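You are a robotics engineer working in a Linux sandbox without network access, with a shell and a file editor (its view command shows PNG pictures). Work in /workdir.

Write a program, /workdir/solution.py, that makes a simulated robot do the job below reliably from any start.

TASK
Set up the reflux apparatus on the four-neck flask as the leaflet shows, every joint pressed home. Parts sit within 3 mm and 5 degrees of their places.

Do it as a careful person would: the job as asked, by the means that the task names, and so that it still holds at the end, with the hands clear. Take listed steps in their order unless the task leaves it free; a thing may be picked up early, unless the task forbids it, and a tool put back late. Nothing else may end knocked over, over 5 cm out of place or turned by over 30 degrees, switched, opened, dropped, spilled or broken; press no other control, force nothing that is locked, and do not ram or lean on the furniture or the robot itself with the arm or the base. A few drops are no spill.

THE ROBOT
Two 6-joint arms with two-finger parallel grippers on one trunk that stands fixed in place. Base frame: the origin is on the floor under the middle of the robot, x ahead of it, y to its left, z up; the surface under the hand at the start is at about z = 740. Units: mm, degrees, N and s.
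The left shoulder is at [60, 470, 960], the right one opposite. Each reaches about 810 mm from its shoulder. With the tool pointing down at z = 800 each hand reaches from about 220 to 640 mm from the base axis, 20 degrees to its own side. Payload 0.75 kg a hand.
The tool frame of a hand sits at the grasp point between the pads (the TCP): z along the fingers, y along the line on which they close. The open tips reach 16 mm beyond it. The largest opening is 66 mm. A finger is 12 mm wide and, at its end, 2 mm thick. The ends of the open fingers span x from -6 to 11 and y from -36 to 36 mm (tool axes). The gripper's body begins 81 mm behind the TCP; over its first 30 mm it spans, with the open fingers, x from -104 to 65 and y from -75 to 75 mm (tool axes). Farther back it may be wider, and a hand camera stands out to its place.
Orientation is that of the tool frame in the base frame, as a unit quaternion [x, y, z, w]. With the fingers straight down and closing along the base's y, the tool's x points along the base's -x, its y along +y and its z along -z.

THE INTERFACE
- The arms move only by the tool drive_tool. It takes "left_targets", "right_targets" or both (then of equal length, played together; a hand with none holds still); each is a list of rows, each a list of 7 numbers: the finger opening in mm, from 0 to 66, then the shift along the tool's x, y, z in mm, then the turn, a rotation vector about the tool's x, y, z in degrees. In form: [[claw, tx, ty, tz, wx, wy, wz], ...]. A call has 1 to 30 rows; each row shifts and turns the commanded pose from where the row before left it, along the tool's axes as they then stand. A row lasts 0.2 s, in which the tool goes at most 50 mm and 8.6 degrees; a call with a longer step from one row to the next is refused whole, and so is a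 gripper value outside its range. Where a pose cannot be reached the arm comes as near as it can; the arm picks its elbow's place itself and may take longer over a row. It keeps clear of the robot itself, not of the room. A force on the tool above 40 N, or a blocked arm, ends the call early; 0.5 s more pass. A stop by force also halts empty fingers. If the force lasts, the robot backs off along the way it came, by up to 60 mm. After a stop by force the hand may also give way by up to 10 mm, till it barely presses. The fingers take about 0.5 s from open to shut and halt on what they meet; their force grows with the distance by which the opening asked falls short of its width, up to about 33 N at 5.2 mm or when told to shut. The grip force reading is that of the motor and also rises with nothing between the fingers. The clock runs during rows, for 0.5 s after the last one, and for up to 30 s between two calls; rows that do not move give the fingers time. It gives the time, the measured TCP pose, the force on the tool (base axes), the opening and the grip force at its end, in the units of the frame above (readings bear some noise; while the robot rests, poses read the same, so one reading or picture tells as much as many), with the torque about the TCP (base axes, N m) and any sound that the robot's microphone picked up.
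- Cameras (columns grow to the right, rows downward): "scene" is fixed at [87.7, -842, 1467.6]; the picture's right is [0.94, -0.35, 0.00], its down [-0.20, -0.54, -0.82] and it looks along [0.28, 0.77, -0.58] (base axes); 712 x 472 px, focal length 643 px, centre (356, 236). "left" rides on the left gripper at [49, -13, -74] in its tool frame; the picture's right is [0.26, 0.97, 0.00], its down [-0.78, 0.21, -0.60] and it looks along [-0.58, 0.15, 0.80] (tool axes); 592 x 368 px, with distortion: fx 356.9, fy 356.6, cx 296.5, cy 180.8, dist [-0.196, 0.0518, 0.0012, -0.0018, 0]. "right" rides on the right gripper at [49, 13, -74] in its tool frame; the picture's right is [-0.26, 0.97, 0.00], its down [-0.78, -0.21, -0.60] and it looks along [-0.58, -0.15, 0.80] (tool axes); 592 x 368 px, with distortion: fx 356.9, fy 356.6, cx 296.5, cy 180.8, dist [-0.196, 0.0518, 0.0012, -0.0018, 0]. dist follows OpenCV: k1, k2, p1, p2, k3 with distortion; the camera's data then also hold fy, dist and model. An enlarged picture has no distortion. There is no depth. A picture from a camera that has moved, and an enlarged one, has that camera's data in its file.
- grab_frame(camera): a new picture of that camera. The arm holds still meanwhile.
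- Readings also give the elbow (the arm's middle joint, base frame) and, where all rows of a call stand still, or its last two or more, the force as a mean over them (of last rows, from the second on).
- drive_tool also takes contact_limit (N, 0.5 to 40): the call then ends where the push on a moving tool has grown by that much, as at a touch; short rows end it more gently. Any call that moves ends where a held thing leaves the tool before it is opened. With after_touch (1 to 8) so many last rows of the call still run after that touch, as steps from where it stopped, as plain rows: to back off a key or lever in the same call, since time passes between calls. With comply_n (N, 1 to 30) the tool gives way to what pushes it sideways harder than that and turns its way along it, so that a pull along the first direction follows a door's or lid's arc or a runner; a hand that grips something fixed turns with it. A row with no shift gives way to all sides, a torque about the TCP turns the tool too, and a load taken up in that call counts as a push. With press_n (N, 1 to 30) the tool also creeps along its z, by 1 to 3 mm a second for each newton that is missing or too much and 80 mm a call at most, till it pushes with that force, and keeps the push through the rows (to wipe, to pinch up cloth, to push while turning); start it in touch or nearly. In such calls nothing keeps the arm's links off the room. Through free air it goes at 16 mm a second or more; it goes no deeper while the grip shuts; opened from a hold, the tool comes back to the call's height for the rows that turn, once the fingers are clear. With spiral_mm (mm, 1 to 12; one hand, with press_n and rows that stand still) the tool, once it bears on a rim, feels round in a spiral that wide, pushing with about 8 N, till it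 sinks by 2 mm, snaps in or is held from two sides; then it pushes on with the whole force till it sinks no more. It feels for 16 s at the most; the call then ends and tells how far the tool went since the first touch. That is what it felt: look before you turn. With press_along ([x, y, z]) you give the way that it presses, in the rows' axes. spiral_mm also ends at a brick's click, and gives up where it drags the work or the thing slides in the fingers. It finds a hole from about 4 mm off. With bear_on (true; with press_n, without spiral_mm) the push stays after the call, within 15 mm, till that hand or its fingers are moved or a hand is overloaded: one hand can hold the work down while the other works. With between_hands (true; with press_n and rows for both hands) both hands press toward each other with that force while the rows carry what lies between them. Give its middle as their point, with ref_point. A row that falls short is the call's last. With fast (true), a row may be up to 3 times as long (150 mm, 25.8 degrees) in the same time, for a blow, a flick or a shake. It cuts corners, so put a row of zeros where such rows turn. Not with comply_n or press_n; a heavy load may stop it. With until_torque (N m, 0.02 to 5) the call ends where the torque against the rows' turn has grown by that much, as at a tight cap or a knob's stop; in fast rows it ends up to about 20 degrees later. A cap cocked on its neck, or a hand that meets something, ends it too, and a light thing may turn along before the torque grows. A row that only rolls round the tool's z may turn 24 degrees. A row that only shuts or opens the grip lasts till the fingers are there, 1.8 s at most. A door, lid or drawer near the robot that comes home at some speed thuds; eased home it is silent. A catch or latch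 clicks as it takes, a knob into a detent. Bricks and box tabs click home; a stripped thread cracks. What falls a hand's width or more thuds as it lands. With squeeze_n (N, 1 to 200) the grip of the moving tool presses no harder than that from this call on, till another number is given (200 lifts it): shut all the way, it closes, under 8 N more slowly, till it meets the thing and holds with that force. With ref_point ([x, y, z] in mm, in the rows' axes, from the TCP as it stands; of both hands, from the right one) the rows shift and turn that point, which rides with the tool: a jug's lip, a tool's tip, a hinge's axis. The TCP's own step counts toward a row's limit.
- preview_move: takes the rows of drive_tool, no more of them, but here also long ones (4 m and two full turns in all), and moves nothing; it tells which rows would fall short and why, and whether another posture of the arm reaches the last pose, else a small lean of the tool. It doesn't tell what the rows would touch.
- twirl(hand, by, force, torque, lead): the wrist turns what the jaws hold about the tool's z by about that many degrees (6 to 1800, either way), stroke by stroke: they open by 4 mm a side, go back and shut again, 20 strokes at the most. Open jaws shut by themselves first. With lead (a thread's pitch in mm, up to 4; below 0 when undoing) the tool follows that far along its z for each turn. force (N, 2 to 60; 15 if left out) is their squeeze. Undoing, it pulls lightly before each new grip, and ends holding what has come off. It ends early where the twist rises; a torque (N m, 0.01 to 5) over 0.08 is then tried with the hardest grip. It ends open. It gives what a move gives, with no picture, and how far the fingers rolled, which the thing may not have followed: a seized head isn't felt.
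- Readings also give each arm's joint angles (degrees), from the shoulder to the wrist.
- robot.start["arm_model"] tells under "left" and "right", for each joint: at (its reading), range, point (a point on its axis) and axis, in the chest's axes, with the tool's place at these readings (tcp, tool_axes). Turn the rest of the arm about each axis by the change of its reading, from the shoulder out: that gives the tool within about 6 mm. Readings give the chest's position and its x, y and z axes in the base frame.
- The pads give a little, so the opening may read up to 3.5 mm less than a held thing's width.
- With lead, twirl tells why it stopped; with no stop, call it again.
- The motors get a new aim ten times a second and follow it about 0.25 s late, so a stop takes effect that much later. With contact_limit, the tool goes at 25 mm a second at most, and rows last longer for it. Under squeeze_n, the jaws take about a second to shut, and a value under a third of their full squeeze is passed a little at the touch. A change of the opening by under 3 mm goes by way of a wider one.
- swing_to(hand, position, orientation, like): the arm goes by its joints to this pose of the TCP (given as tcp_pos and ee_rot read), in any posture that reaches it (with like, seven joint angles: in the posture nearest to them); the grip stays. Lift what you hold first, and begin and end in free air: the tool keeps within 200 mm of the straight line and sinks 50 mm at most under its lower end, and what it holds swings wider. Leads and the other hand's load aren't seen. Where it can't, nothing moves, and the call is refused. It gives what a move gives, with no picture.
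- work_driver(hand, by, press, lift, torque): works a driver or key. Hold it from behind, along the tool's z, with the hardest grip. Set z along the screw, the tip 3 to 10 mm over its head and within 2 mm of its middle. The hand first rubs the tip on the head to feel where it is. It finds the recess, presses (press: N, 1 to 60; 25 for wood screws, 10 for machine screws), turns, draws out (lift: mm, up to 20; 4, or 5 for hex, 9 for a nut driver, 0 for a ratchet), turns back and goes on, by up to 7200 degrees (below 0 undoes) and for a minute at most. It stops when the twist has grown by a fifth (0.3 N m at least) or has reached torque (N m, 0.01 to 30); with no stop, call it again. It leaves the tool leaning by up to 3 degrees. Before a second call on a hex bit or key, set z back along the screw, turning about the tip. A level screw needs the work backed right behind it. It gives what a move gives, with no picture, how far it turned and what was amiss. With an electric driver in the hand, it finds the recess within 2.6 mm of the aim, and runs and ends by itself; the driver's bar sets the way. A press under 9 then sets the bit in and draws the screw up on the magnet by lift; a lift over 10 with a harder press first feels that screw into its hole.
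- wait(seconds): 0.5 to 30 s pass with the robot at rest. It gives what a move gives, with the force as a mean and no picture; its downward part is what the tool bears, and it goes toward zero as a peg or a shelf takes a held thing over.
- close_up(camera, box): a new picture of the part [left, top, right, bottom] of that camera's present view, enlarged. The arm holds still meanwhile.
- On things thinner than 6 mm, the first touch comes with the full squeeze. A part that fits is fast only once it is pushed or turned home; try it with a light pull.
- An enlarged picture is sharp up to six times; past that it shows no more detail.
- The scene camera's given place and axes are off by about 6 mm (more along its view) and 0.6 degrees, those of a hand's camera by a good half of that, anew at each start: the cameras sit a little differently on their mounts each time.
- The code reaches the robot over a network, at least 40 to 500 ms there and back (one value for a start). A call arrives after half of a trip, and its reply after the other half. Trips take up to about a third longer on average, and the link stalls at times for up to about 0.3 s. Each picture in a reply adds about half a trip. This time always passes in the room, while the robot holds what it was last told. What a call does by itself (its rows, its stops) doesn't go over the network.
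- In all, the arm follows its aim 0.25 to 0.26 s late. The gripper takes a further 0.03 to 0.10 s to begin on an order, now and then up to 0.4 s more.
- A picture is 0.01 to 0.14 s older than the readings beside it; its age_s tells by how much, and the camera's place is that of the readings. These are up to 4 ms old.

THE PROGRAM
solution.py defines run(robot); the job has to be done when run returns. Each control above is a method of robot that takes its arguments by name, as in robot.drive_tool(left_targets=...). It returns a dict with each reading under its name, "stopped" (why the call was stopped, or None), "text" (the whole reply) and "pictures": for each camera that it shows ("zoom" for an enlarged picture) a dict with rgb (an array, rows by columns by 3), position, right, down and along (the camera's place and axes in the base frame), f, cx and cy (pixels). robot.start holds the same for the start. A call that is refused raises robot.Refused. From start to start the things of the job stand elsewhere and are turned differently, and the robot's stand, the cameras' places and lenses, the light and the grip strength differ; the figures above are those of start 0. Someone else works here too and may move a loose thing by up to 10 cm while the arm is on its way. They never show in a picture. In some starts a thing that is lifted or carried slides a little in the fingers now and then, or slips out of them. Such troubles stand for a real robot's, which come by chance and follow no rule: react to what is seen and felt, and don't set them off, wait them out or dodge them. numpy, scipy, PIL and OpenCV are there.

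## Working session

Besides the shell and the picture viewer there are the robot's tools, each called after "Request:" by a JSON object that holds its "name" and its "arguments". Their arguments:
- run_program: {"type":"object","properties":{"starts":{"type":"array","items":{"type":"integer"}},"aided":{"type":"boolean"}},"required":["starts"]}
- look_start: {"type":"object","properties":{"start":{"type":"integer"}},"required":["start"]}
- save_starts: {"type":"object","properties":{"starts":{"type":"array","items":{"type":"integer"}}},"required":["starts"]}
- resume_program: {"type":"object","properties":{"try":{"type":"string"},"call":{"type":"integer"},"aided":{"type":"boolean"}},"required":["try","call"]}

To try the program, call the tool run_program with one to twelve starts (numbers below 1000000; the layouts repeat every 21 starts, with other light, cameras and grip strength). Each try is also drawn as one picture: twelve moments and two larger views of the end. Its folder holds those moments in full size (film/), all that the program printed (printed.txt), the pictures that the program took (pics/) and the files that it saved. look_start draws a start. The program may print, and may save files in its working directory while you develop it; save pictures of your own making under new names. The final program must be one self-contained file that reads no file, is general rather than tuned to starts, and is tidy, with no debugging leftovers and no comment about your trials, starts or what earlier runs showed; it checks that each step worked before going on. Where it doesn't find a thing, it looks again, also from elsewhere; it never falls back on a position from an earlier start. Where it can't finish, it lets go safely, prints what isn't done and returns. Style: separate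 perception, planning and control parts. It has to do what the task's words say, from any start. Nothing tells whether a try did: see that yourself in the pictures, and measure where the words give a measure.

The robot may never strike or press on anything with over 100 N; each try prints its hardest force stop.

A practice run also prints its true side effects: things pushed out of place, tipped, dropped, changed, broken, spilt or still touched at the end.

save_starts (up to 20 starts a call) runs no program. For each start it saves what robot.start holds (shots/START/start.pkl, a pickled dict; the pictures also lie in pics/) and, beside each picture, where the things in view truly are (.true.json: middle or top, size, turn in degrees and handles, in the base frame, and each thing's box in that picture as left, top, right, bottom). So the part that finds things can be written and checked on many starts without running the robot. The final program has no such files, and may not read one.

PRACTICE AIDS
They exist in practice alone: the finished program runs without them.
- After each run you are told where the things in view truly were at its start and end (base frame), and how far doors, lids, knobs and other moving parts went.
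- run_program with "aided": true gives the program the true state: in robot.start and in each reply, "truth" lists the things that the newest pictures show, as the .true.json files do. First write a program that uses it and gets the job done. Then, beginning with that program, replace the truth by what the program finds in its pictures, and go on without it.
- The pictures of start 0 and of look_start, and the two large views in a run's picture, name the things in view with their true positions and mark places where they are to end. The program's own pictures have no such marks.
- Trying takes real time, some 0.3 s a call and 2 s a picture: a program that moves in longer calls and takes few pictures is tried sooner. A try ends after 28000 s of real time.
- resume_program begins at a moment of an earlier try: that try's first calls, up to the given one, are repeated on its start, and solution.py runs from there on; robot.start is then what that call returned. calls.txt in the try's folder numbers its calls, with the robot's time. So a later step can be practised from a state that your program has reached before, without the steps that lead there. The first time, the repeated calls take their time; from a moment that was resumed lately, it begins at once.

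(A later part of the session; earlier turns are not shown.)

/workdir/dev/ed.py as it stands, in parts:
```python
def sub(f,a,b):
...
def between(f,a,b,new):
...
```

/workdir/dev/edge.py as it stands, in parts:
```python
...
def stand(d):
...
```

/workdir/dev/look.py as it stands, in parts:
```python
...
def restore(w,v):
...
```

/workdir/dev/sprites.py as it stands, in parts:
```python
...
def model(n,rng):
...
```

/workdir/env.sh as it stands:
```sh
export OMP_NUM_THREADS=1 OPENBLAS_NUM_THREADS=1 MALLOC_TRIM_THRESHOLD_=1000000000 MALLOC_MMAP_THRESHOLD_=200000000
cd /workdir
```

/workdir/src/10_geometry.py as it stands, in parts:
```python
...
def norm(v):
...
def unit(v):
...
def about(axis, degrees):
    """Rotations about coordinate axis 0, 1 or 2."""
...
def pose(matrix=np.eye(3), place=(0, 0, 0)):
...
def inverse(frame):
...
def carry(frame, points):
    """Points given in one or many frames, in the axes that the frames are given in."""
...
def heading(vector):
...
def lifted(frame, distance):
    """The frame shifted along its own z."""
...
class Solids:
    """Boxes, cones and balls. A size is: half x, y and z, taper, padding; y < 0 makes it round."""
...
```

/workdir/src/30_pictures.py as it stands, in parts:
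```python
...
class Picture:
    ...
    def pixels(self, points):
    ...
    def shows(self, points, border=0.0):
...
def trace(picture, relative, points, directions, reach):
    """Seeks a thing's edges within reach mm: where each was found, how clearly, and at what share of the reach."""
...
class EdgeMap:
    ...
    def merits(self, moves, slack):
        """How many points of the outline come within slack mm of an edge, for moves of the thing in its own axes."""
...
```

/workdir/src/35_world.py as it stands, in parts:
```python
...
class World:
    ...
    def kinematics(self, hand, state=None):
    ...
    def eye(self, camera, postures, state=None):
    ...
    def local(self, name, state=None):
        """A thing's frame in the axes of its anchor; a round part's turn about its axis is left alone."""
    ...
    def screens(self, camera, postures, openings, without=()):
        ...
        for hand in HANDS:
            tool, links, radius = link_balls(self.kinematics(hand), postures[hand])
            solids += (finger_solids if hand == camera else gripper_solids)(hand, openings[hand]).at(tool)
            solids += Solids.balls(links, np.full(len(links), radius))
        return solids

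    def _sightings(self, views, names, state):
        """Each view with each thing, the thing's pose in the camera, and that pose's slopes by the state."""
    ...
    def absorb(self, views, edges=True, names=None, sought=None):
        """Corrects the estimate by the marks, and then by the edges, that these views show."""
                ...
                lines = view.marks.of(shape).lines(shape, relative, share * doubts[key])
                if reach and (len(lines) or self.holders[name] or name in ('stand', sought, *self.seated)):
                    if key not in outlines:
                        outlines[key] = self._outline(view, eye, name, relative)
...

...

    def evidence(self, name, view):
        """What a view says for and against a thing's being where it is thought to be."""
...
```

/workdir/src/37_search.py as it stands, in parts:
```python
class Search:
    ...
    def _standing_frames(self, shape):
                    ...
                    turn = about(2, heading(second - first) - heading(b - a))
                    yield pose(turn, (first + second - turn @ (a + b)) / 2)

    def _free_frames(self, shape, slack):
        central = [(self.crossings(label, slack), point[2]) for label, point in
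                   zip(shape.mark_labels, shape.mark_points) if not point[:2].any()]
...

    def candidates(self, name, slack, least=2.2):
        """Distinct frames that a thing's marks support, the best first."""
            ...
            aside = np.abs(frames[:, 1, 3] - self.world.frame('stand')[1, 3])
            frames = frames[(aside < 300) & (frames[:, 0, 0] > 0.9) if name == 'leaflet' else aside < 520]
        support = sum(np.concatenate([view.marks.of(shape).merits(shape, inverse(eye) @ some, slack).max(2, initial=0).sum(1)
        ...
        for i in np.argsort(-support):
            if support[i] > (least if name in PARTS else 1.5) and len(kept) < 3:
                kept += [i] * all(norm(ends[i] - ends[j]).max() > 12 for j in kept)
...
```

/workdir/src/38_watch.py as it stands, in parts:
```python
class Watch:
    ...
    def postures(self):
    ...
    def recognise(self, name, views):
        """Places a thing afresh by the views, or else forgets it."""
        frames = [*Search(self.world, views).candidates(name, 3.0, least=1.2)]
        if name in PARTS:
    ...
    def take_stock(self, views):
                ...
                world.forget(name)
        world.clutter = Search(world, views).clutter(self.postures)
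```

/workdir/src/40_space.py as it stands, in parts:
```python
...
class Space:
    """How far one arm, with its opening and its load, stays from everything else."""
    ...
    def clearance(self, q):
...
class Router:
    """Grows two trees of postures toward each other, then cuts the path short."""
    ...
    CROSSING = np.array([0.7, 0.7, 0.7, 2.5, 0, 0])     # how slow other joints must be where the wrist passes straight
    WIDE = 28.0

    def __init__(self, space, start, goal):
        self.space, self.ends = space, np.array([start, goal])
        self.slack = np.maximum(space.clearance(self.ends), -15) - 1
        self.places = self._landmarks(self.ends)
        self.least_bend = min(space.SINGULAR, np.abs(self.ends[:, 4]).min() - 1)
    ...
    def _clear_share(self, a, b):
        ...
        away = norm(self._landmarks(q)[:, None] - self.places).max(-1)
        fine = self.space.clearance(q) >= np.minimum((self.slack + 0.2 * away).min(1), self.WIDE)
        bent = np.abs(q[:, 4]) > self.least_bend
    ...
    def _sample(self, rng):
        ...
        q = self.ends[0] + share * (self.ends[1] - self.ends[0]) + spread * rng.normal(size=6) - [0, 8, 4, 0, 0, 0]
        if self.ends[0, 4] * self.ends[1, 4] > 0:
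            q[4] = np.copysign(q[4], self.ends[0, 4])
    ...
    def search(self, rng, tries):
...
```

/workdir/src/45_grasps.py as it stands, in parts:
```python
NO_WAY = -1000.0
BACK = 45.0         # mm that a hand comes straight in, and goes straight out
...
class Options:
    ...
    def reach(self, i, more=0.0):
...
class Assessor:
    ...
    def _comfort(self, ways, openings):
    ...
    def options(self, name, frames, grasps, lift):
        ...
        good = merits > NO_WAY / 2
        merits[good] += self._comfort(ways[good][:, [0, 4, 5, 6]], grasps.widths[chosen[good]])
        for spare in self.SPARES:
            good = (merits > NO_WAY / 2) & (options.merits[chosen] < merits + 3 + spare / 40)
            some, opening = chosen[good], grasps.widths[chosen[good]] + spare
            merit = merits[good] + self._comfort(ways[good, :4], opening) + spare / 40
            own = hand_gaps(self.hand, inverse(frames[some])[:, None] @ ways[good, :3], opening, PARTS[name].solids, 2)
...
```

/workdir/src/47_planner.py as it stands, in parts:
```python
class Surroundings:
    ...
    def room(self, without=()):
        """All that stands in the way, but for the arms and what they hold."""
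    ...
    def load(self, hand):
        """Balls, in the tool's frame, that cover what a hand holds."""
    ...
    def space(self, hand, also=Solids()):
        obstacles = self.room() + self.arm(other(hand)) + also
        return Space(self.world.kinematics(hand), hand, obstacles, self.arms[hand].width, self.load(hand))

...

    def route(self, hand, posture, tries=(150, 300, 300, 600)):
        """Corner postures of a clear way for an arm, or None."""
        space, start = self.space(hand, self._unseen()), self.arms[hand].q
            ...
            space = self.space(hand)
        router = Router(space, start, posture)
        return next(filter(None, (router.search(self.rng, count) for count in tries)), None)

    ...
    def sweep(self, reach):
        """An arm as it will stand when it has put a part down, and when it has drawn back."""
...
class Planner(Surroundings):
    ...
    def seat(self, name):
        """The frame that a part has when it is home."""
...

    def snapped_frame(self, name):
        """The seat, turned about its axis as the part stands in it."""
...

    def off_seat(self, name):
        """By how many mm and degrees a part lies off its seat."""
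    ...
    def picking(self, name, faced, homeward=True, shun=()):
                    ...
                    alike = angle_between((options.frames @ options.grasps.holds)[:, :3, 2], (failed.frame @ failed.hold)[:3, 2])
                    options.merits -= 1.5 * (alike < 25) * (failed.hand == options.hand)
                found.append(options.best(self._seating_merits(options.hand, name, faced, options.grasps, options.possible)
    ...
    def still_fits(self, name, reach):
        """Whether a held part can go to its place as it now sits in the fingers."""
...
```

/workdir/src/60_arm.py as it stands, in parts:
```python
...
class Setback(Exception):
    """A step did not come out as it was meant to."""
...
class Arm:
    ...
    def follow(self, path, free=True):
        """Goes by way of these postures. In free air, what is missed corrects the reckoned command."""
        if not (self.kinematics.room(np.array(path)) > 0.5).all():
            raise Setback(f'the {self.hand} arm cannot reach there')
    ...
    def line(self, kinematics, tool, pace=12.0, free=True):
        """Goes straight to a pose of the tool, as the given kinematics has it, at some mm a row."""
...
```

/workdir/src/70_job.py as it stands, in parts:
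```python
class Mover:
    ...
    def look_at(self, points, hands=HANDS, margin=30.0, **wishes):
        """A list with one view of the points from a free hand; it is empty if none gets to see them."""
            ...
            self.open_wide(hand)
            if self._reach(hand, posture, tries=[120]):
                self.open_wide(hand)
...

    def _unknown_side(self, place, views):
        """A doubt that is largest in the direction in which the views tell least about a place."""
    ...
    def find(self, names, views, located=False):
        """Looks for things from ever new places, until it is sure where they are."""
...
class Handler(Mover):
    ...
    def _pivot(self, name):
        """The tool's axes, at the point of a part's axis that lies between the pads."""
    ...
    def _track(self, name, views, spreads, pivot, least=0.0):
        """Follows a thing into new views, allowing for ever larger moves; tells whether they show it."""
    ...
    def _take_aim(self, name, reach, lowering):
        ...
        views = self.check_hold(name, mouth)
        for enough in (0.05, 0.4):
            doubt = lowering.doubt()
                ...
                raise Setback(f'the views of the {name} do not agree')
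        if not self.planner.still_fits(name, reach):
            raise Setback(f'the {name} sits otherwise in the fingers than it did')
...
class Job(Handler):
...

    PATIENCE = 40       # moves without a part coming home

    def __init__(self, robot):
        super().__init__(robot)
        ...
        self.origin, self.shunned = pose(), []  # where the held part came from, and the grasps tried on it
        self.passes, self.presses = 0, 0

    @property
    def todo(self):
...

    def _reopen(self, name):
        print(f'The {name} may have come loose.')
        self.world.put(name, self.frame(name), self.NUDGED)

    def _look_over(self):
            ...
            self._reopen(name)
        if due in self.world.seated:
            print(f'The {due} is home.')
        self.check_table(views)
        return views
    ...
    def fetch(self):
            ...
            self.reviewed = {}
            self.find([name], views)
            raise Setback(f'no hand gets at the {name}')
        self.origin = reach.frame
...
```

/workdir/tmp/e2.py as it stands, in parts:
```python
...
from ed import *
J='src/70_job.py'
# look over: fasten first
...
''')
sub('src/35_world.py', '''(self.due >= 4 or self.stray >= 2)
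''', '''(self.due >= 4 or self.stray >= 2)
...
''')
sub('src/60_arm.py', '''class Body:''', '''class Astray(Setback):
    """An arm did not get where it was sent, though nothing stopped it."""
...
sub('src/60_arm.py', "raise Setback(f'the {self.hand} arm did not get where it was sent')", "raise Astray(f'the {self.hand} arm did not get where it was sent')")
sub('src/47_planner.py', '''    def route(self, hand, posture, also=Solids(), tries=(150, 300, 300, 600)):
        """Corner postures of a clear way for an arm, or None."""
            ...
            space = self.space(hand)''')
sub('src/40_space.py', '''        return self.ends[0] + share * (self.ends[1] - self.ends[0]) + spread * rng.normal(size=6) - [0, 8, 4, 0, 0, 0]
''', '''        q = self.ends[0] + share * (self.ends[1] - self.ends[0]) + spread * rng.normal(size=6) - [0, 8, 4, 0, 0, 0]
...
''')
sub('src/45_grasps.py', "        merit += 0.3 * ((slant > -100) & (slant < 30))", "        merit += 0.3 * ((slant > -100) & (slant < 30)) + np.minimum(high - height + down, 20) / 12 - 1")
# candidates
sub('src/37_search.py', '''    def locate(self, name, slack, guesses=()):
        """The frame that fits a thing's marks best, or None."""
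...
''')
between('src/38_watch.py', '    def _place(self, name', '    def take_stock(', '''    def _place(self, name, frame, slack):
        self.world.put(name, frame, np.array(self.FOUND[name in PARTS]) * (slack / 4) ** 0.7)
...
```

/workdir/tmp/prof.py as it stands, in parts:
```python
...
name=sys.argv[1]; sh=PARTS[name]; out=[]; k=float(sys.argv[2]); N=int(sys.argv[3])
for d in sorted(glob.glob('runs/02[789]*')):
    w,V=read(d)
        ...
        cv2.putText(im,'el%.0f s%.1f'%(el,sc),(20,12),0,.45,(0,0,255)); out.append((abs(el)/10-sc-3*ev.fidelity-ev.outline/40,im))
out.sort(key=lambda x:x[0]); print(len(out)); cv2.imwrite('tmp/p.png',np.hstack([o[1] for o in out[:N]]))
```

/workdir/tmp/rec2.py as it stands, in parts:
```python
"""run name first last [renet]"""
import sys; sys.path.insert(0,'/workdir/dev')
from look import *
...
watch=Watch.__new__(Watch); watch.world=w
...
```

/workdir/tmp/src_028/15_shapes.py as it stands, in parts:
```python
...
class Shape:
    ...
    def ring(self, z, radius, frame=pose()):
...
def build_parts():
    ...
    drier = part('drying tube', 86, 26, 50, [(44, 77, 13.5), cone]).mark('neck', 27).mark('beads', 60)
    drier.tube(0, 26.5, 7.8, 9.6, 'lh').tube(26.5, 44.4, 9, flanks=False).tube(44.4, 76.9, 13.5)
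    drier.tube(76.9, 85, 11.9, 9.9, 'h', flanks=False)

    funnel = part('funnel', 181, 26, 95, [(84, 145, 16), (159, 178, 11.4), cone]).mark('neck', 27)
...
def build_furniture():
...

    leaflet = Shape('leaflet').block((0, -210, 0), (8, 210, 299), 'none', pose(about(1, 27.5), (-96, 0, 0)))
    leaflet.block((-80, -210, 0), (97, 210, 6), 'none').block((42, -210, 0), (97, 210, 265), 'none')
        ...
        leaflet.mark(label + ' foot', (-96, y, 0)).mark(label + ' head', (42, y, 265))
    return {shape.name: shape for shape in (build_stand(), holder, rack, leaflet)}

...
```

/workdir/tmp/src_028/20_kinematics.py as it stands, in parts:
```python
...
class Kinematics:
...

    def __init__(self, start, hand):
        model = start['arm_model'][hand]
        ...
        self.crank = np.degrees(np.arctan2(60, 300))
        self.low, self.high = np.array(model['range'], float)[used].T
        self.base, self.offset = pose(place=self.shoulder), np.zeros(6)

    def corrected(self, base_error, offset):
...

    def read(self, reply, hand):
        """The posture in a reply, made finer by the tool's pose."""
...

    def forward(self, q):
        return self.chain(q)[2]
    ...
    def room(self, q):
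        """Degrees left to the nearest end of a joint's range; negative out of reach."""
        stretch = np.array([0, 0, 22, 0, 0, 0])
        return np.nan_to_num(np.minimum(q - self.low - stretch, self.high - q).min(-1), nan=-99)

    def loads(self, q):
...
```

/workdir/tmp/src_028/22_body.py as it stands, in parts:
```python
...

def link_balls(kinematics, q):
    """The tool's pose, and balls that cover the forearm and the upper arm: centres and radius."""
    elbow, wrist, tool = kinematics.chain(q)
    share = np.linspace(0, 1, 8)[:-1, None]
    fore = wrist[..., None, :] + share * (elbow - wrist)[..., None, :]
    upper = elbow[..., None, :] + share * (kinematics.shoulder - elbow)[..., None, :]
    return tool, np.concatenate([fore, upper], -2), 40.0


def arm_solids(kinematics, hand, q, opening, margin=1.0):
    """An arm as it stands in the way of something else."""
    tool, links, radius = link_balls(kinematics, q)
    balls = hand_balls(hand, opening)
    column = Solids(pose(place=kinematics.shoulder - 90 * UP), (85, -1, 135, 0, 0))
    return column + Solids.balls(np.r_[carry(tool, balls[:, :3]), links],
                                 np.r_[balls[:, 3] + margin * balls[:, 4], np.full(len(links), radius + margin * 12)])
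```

View /workdir/tmp/v.png

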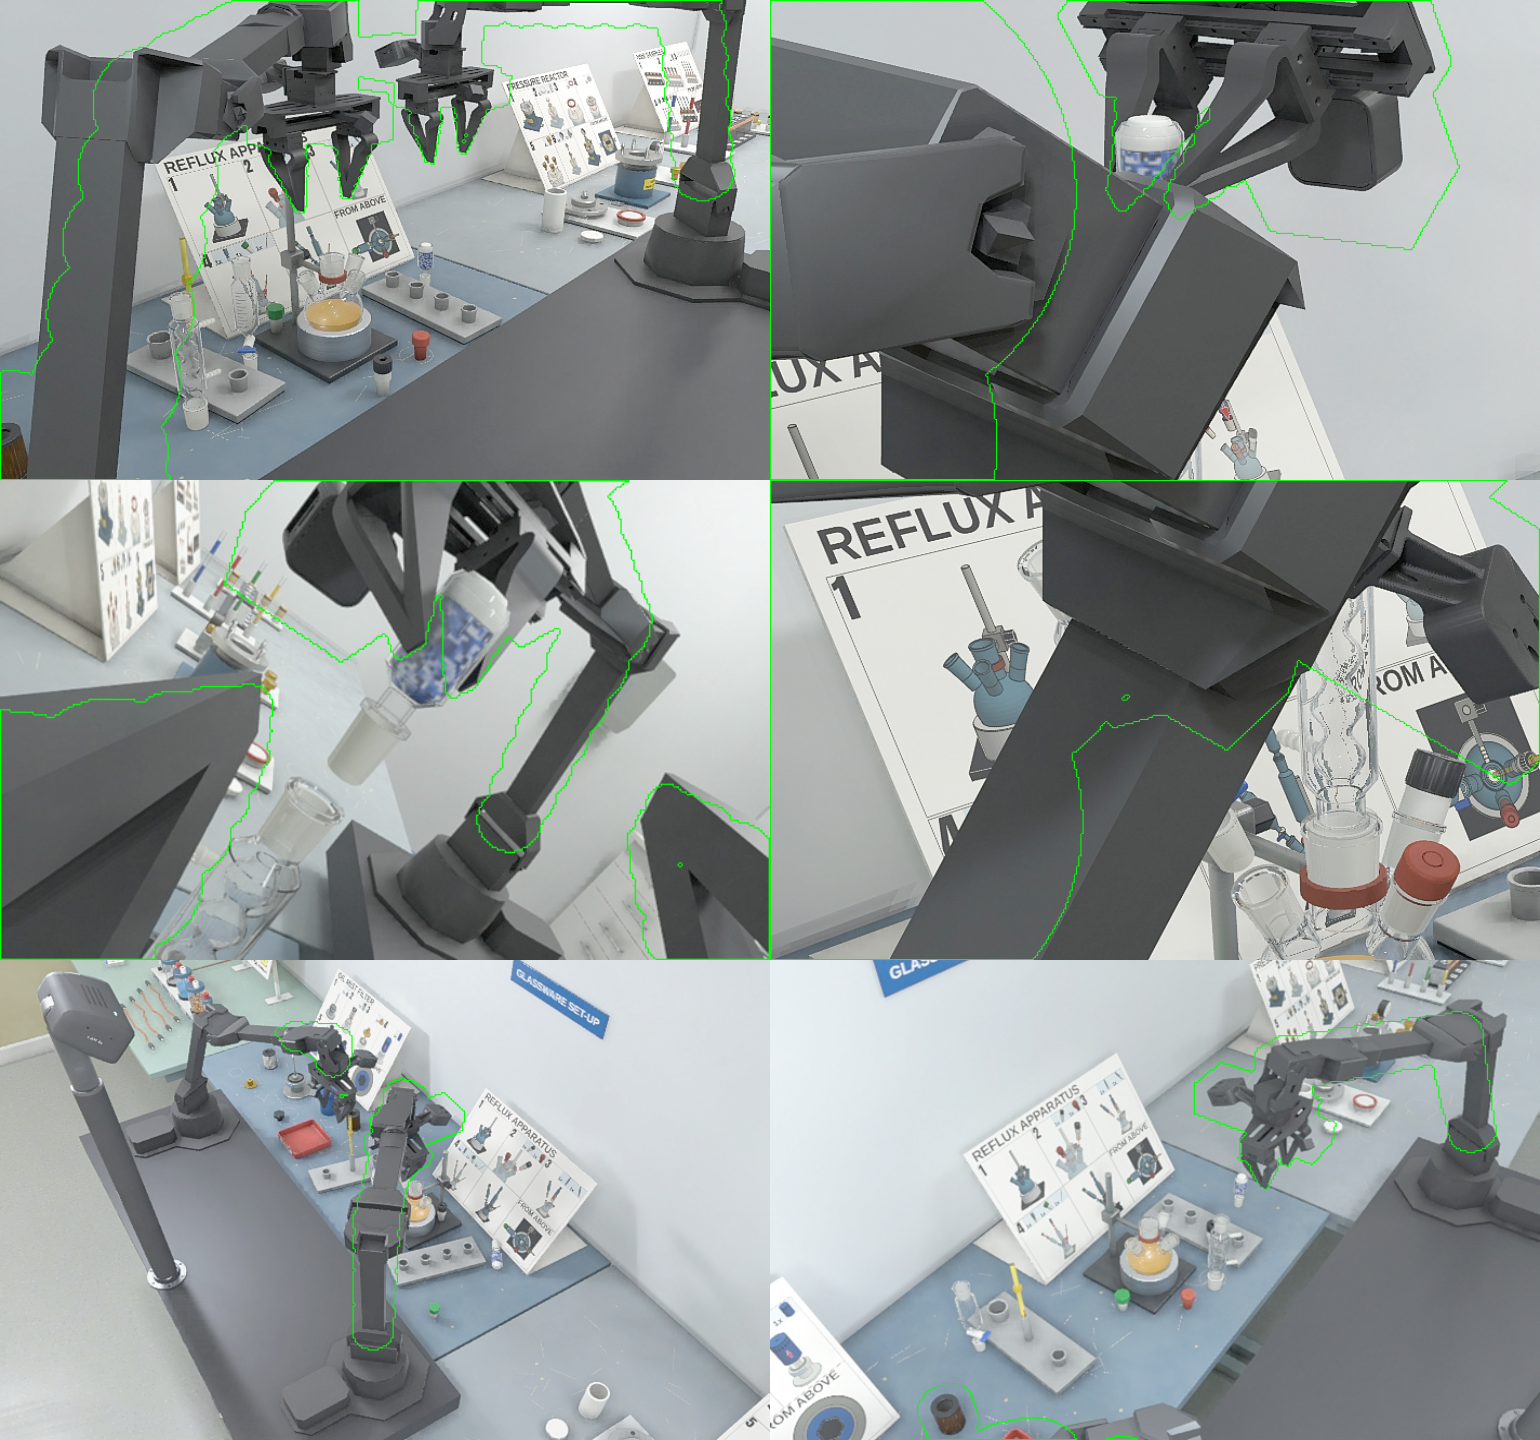

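```bash
cd /workdir && . ./env.sh && cat > tmp/e3.py <<'EOF'
import sys; sys.path.insert(0,'/workdir/dev')
from ed import *
J='src/70_job.py'
between('src/22_body.py','def link_balls(',None,'''def link_balls(kinematics, q):
    """The tool's pose, and balls that cover the forearm and the upper arm: centres and radius."""
    elbow, wrist, tool = kinematics.chain(q)
    knee, share = kinematics.knee(q), np.linspace(0, 1, 8)[:, None]
    fore = wrist[..., None, :] + share * (elbow - wrist)[..., None, :]
    upper = knee[..., None, :] + (1.1 * share - 0.06) * (kinematics.shoulder - knee)[..., None, :]
    return tool, np.concatenate([fore, upper], -2), 40.0


def link_solids(kinematics, q, margin=0.0):
    """An arm up to its wrist, with the column that it stands on."""
    _, links, radius = link_balls(kinematics, q)
    column = Solids(pose(place=kinematics.shoulder - 90 * UP), (70 + margin, -1, 135, 0, 0))
    return column + Solids.balls(links, np.full(len(links), radius + margin))


def arm_solids(kinematics, hand, q, opening, margin=1.0):
    """An arm as it stands in the way of something else."""
    balls = hand_balls(hand, opening)
    return link_solids(kinematics, q, 12 * margin) + Solids.balls(
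        carry(kinematics.forward(q), balls[:, :3]), balls[:, 3] + margin * balls[:, 4])
''')
sub('src/20_kinematics.py','''    def forward(self, q):''','''    def knee(self, q):
        """The place at which the upper arm is cranked toward the elbow."""
        along = (about(2, q[..., 0]) @ about(1, q[..., 1]))[..., 2]
        return self.shoulder + self.upper * np.cos(np.radians(self.crank)) * along

    def forward(self, q):''')
sub('src/20_kinematics.py','''        self.low, self.high = np.array(model['range'], float)[used].T
''','''        self.low, self.high = np.array(model['range'], float)[used].T
        self.low[2] += self.STRETCH
''')
sub('src/20_kinematics.py','''    def __init__(self, start, hand):''','''    STRETCH = 22.0      # degrees of the elbow's range that are left unused, as the arm is nearly straight there

    def __init__(self, start, hand):''')
sub('src/20_kinematics.py','''        stretch = np.array([0, 0, 22, 0, 0, 0])
        return np.nan_to_num(np.minimum(q - self.low - stretch, self.high - q).min(-1), nan=-99)
''','''        return np.nan_to_num(np.minimum(q - self.low, self.high - q).min(-1), nan=-99)
''')
sub('src/20_kinematics.py','''    def read(self, reply, hand):''','''    def admitting(self, q, room):
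        """The same arm with its joints' ranges widened, where need be, to leave a posture so much room."""
        other = copy.copy(self)
        other.low, other.high = np.minimum(self.low, q - room), np.maximum(self.high, q + room)
        return other

    def read(self, reply, hand):''')
sub('src/60_arm.py','self.kinematics.room(np.array(path)) > 0.5','self.kinematics.admitting(self.q, 2).room(np.array(path)) > 0.5')
sub('src/47_planner.py','''        return Space(self.world.kinematics(hand), hand, obstacles, self.arms[hand].width, self.load(hand))''',
'''        kinematics = self.world.kinematics(hand).admitting(self.arms[hand].q, Space.LEAST_ROOM + 1)
        return Space(kinematics, hand, obstacles, self.arms[hand].width, self.load(hand))''')
between('src/35_world.py','''            tool, links, radius = link_balls(self.kinematics(hand), postures[hand])''','''        return solids

    def _sightings''','''            kinematics, q = self.kinematics(hand), postures[hand]
            solids += (finger_solids if hand == camera else gripper_solids)(hand, openings[hand]).at(kinematics.forward(q))
            solids += link_solids(kinematics, q)
''')
# router margins
sub('src/47_planner.py','''    def route(self, hand, posture, tries=(150, 300, 300, 600)):
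        """Corner postures of a clear way for an arm, or None."""''','''    def route(self, hand, posture, efforts=((150, 28), (300, 28), (300, 18), (600, 12))):
        """Corner postures of a clear way for an arm, or None. An effort is a number of tries and a berth."""''')
sub('src/47_planner.py','''        router = Router(space, start, posture)
        return next(filter(None, (router.search(self.rng, count) for count in tries)), None)''',
'''        return next(filter(None, (Router(space, start, posture, berth).search(self.rng, tries) for tries, berth in efforts)), None)''')
sub(J,'tries=[120]','efforts=[(120, 28)]')
sub('src/40_space.py','''    WIDE = 28.0

    def __init__(self, space, start, goal):
        self.space, self.ends = space, np.array([start, goal])
        self.slack = np.maximum(space.clearance(self.ends), -15) - 1
''','''
    def __init__(self, space, start, goal, berth):
        self.space, self.ends, self.berth = space, np.array([start, goal]), berth
        self.slack = np.clip(space.clearance(self.ends), -15, berth ** 2 / 40) - 1
''')
sub('src/40_space.py','(self.slack + 0.2 * away).min(1), self.WIDE)','(self.slack + self.berth * away / 140).min(1), self.berth)')
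sub('src/40_space.py','''        if self.ends[0, 4] * self.ends[1, 4] > 0:''','''        if self.ends[0, 4] * self.ends[1, 4] > 0 and self.berth > 20:''')
# grasp: room behind
sub('src/45_grasps.py','''        merits[good] += self._comfort(ways[good][:, [0, 4, 5, 6]], grasps.widths[chosen[good]])
''','''        merits[good] += self._comfort(ways[good][:, [0, 4, 5, 6]], grasps.widths[chosen[good]])
        good = merits > NO_WAY / 2
        behind = hand_gaps(self.hand, lifted(tools[chosen[good]], -1.8 * BACK)[:, None], grasps.widths[chosen[good]], self.obstacles, 15)
        merits[good] += behind.min((1, 2)) / 15 - 1
''')
sub('src/47_planner.py','options.merits -= 1.5 * (alike < 25)','options.merits -= 2.5 * (alike < 25)')
# leaflet
between('src/15_shapes.py',"    leaflet = Shape('leaflet')","    return {shape.name: shape for shape in (build_stand()",'''    leaflet, sheet = Shape('leaflet'), pose(about(1, 30), (-97, 0, 4.9))
    leaflet.block((-210.7, 0, -5), (210.7, 294, 0), 'top', sheet @ pose(about(2, 90) @ about(0, 90) @ about(1, 180)))
    leaflet.block((-95, -210, 0), (97, 210, 4), 'none').block((56, -210, 0), (97, 210, 255), 'none')
    for label, y in (('left', 210), ('right', -210)):
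        leaflet.mark(label + ' foot', (-96, y, 0)).mark(label + ' head', carry(sheet, (0, y, 294)))
''')
sub('src/15_shapes.py',"""    leaflet, sheet = Shape('leaflet'), pose(about(1, 30), (-97, 0, 4.9))
    leaflet.block((-210.7, 0, -5), (210.7, 294, 0), 'top', sheet @ pose(about(2, 90) @ about(0, 90) @ about(1, 180)))
""","""    leaflet, sheet = Shape('leaflet'), pose(about(1, -60), (-97, 0, 4.9))
    leaflet.block((0, -210.7, -5), (294, 210.7, 0), 'top', sheet)
""")
sub('src/15_shapes.py',"carry(sheet, (0, y, 294))","carry(sheet, (294, y, 0))")
sub('src/35_world.py',"""                if reach and (len(lines) or self.holders[name] or name in ('stand', sought, *self.seated)):
""","""                marked = len(lines) and name != 'leaflet'
                if reach and (marked or self.holders[name] or name in ('stand', sought, *self.seated)):
""")
sub('src/37_search.py','''                    yield pose(turn, (first + second - turn @ (a + b)) / 2)
''','''                    yield pose(turn, (first + second - turn @ (a + b)) / 2)
        for here, a in zip(places, shape.mark_points) if shape.name == 'leaflet' else ():
            yield from pose(place=here - a)
''')
sub('src/37_search.py','(aside < 300) & (frames[:, 0, 0] > 0.9)','(aside < 210) & (frames[:, 0, 0] > 0.98)')
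sub('src/37_search.py','support[i] > (least if name in PARTS else 1.5)','support[i] > least')
sub('src/37_search.py','def candidates(self, name, slack, least=2.2):','def candidates(self, name, slack, least=2.0):')
sub('src/38_watch.py','''        world.clutter = Search''','''        for name in [name for name in SHAPES if name not in world.anchors]:
            self.recognise(name, views)
        world.clutter = Search''')
sub('src/38_watch.py','least=1.2)','least=1.0)')
sub(J,'''            self.find([name], views)
            raise Setback(f'no hand gets at the {name}')''','''            self.find([name, *(second for second in FURNITURE if second not in self.world.anchors)], views)
            raise Setback(f'no hand gets at the {name}')''')
# facing
sub('src/35_world.py','''    def evidence(self, name, view):''','''    def turn_doubt(self, name, postures):
        """By how many degrees a part's turn about its axis is in doubt, as seen from the stand."""
        def turns(states):
            frames = inverse(self.local('stand', states)) @ self.frame(name, postures, states)
            return heading((inverse(frames[0]) @ frames)[:, None, :3, 0])

        return np.sqrt(self.doubt(turns)[0, 0])

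    def evidence(self, name, view):''')
between('src/47_planner.py','    def snapped_frame(self, name):','    def off_seat','''    def turn_off_seat(self, name):
        """By how many degrees a part is turned about its axis from the way that it should face."""
        return heading((inverse(self.seat(name)) @ self.world.frame(name))[:3, 0])

    def snapped_frame(self, name):
        """The seat, turned about its axis as the part stands in it."""
        return self.seat(name) @ pose(about(2, self.turn_off_seat(name)))

''')
sub(J,'''    def _unknown_side(self, place, views):''','''    def look_at_facing(self, name, also=Solids()):
        """A list with a view that shows which way a part faces; it is empty if that is sure or does not matter."""
        if name not in FACINGS or self.world.turn_doubt(name, self.watch.postures) < 1.3:
            return []
        frame, marks = self.frame(name), SHAPES[name].mark_points
        sideways = np.outer(frame[:3, 0], frame[:3, 0])
        return self.look_at(carry(frame, marks[marks[:, 1] > 0] + 6 * Y_AXIS), margin=60, doubt=sideways + 0.02 * np.eye(3), also=also)

    def _unknown_side(self, place, views):''')
between(J,'''        for enough in (0.05, 0.4):''','''        if not self.planner.still_fits(name, reach):''','''        for enough in (0.05, 0.4, np.inf):
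            doubt, fresh = lowering.doubt(), []
            if np.trace(doubt) > enough:
                points = np.r_[[mouth + 3 * lowering.way], carry(self.frame(name), np.outer((0, 15, 30), UP))]
                doubt += 1.5 * np.trace(doubt) * np.outer(lowering.way, lowering.way)
                fresh = self.look_at(points, margin=50, about_things=[name], doubt=doubt, also=self.planner.sweep(reach))
            elif reach.host == SEATS[name][0]:
                fresh = self.look_at_facing(name, self.planner.sweep(reach))
            if fresh:
                views, self.world.estimate = views + fresh, before
                if not self._track(name, views, self.SLID, self._pivot(name)):
                    raise Setback(f'the views of the {name} do not agree')
''')
sub(J,'''    def _reopen(self, name):
        print(f'The {name} may have come loose.')
''','''    def _askew(self, name):
        """Whether a seated part faces too far off the way that it should."""
        for _ in range(2):
            self.watch.absorb(self.look_at_facing(name))
        return name in FACINGS and abs(self.planner.turn_off_seat(name)) > self.ASKEW

    def _reopen(self, name, reason='may have come loose'):
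        print(f'The {name} {reason}.')
''')
sub(J,'''        if due in self.world.seated:
            print(f'The {due} is home.')
''','''        if due in self.world.seated and self.turned.count(due) < 3 and self._askew(due):
            self._reopen(due, 'faces the wrong way')
            self.turned, self.presses = self.turned + [due], -1
        if due in self.world.seated:
            print(f'The {due} is home.')
''')
sub(J,'''    PATIENCE = 40       # moves without a part coming home
''','''    PATIENCE = 40       # moves without a part coming home
    ASKEW = 3.5         # degrees by which barbs and handle may point off their way
''')
sub(J,'''        self.passes, self.presses = 0, 0
''','''        self.passes, self.presses = 0, 0
        self.turned = []                        # the parts that were taken out again to be turned
''')
# drying tube
sub('src/15_shapes.py',"""    drier.tube(0, 26.5, 7.8, 9.6, 'lh').tube(26.5, 44.4, 9, flanks=False).tube(44.4, 76.9, 13.5)
    drier.tube(76.9, 85, 11.9, 9.9, 'h', flanks=False)
""","""    drier.tube(0, 26.5, 7.8, 9.6, 'lh').tube(26.5, 39, 6.5, flanks=False).tube(39, 44.4, 7.5, 13, flanks=False)
    drier.tube(44.4, 80, 13.2).ring(75, 13.2).tube(80, 86, 13, 8.7, 'h', flanks=False)
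""")
EOF
python3 tmp/e3.py && python3 tmp/arm.py 029_start2038:0 029_start2038:85 029_start2038:86 029_start2038:72; python3 tmp/rec2.py 029_start2039 adapter 0 21 | tail -1; ls dev
```

```text
True 2.9148199060000004
__pycache__
ba.py
base.py
build.py
calls.py
devrun.py
ed.py
edge.py
exp.py
fitthings.py
labels.py
load.py
look.py
net.py
pack.py
rec.py
sfm.py
show.py
sprites.py
survey.py
tasklabels.py
train.py
zoom.py
```

View /workdir/tmp/v.png

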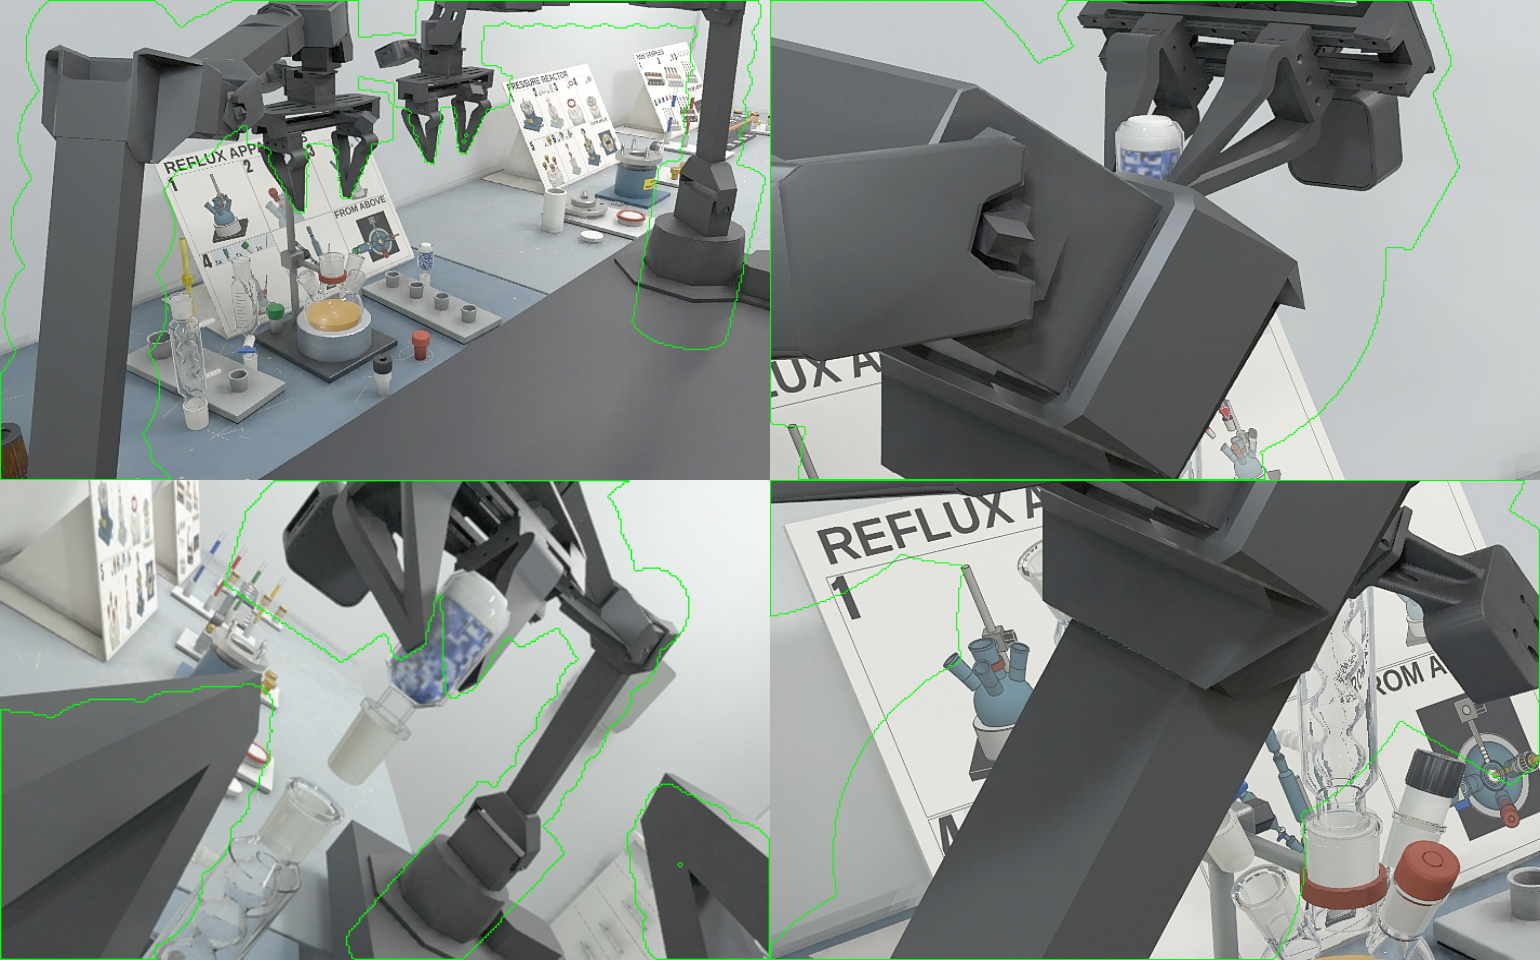

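```bash
cd /workdir && . ./env.sh && cat > tmp/rings.py <<'EOF'
import sys; sys.path.insert(0,'/workdir/tmp')
from rs import *
name=sys.argv[1]; sh=PARTS[name]; z0,z1=float(sys.argv[2]),float(sys.argv[3])
R,Z=np.arange(4,16,.25),np.arange(z0,z1,.25); acc=np.zeros((3,len(Z),len(R))); cnt=np.zeros(3); n=0
for d in sorted(glob.glob('runs/02[789]*')):
    w,V=read(d)
    for v in V[14:]:
        if name not in v['world']['anchors'] or v['world']['holders'][name]: continue
        for kk,x in v['world'].items(): setattr(w,kk,copy.copy(x))
        F=w.frame(name,v['postures']); eye=w.eye(v['cam'],v['postures'])
        if name not in w.seated:
            if F[2,2]<.995 or abs(F[2,3]-TABLE)>2.5: continue
            F=pose(place=[*carry(F,30*UP)[:2],TABLE])
        e=carry(inverse(F),eye[:3,3])-sh.middle*UP
        sc=v['picture']['focal'][0]/norm(e); el=np.degrees(np.arctan2(e[2],norm(e[:2])))
        if sc<1.15 or el>62: continue
        view=restore(w,v); p=view.picture; ev=w.evidence(name,view)
        if ev.fidelity<.7 or ev.outline<50 or not p.shows(carry(inverse(eye)@F,sh.mark_points),20).all(): continue
        gx,gy=(cv2.Sobel(p.tones,-1,a,b)/8 for a,b in((1,0),(0,1))); h=heading(e); rel=inverse(eye)@F; r,z=np.meshgrid(R,Z)
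        def strength(P,D):
            u=p.pixels(carry(rel,P)); t=unit(p.pixels(carry(rel,P+.1*D))-u); m=(u-.5).reshape(len(Z),len(R),2).astype('f4'); t=t.reshape(len(Z),len(R),2)
            return np.minimum(norm(cv2.remap(gx,m,None,1)*t[...,1:]-cv2.remap(gy,m,None,1)*t[...,:1]),40)
        for k,angles in enumerate((range(-60,61,20),range(130,231,20),(90,-90))):
            for a in angles:
                T=about(2,h+a); P=(r[...,None]*T[:,0]+z[...,None]*UP).reshape(-1,3); acc[k]+=strength(P,T[:,1] if k<2 else UP); cnt[k]+=1
        n+=1
print(n); ims=[]
for k in range(3):
    a=acc[k]/cnt[k]; im=cv2.applyColorMap(cv2.resize((255*a/a.max()).astype('u1')[::-1],None,fx=4,fy=4,interpolation=cv2.INTER_CUBIC),cv2.COLORMAP_INFERNO)
    for zz in np.arange(np.ceil(z0/5)*5,z1,5): y=int((z1-.125-zz)*16); cv2.line(im,(0,y),(10,y),(0,255,0)); cv2.putText(im,'%d'%zz,(12,y+4),0,.4,(0,255,0))
    for rr in range(5,16): x=int((rr-4+.125)*16); cv2.line(im,(x,0),(x,14 if rr%5==0 else 6),(0,255,0))
    ims.append(im)
    from scipy.ndimage import maximum_filter
    pk=np.argwhere((a==maximum_filter(a,9))&(a>.45*a.max())); print(k,[(R[j],Z[i],round(a[i,j],1)) for i,j in pk.tolist()].__repr__().replace('np.float64',''))
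cv2.imwrite('tmp/p.png',np.hstack(ims))
EOF
python3 tmp/rings.py 'drying tube' 18 92
```

```text
278
0 [((7.5), (26.5), (23.8)), ((9.75), (26.5), (28.9)), ((5.5), (38.25), (20.1)), ((4.0), (41.5), (16.6)), ((10.5), (43.5), (23.8)), ((4.0), (44.75), (17.8)), ((6.0), (47.75), (17.5)), ((10.0), (49.75), (17.0)), ((15.0), (50.0), (17.4)), ((13.5), (51.75), (16.8)), ((9.5), (52.25), (16.7)), ((15.25), (53.25), (16.7)), ((13.0), (60.75), (17.7)), ((7.75), (61.0), (17.2)), ((4.0), (65.75), (20.6)), ((12.25), (77.0), (36.8)), ((10.75), (89.0), (22.0))]
1 [((10.0), (26.0), (21.6)), ((6.0), (28.25), (18.1)), ((8.0), (88.25), (37.9))]
2 [((9.75), (24.25), (35.3)), ((7.25), (26.0), (29.1)), ((11.5), (44.5), (19.3)), ((13.75), (49.25), (21.6)), ((13.5), (58.5), (22.9)), ((11.75), (60.0), (24.9)), ((13.5), (63.0), (21.9)), ((8.0), (63.75), (18.8)), ((9.25), (65.5), (18.7)), ((13.5), (65.5), (21.8)), ((11.75), (67.5), (23.4)), ((13.5), (68.5), (22.0)), ((11.0), (72.0), (25.4)), ((13.25), (77.75), (23.4)), ((11.75), (80.75), (22.7)), ((13.0), (84.0), (20.2)), ((9.5), (86.25), (39.3))]
```

View /workdir/tmp/p.png

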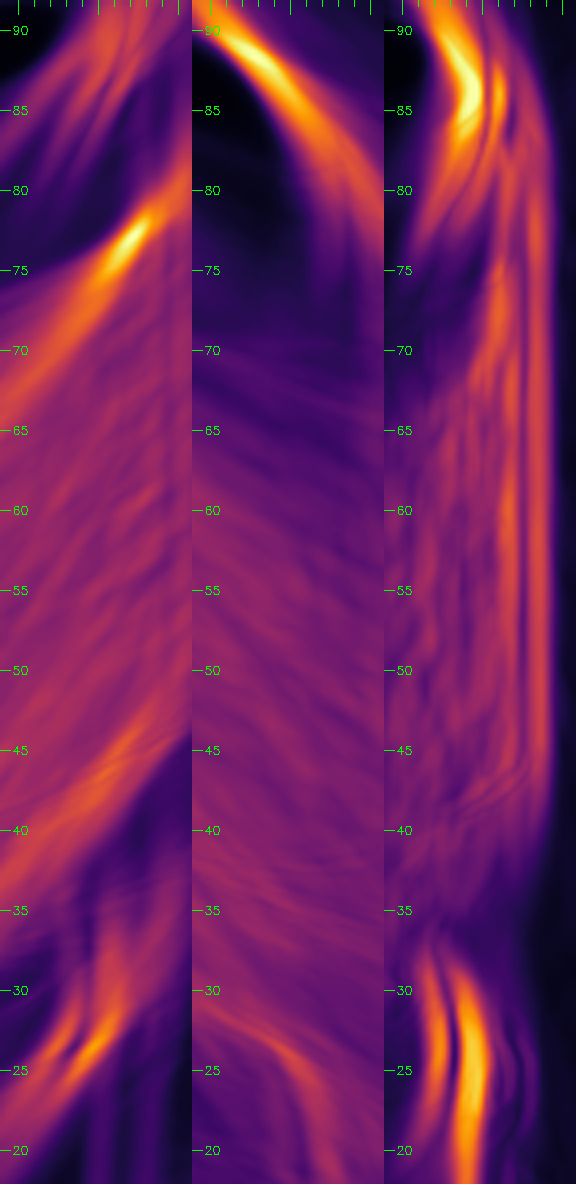

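```bash
cd /workdir && . ./env.sh && cat tmp/d.log | tail -8 && wc -l src/* && ps aux | grep train | head -3
```

```text
3957 100
3000 1913 0.581 held 0.81 seated 0.82 inverted 0.76 recall 0.864 median 1.65 p90 4.01 false/pic 6.53
    14 src/00_head.py
   188 src/10_geometry.py
   190 src/15_shapes.py
    99 src/20_kinematics.py
    58 src/22_body.py
   131 src/30_pictures.py
   115 src/32_marks.py
   274 src/35_world.py
    99 src/37_search.py
   106 src/38_watch.py
   116 src/40_space.py
   149 src/45_grasps.py
   365 src/47_planner.py
   159 src/60_arm.py
   550 src/70_job.py
  2133 src/95_network.py
  4746 total
agent     9784  0.0  0.0   4148  2636 ?        R    02:06   0:00 grep train
```

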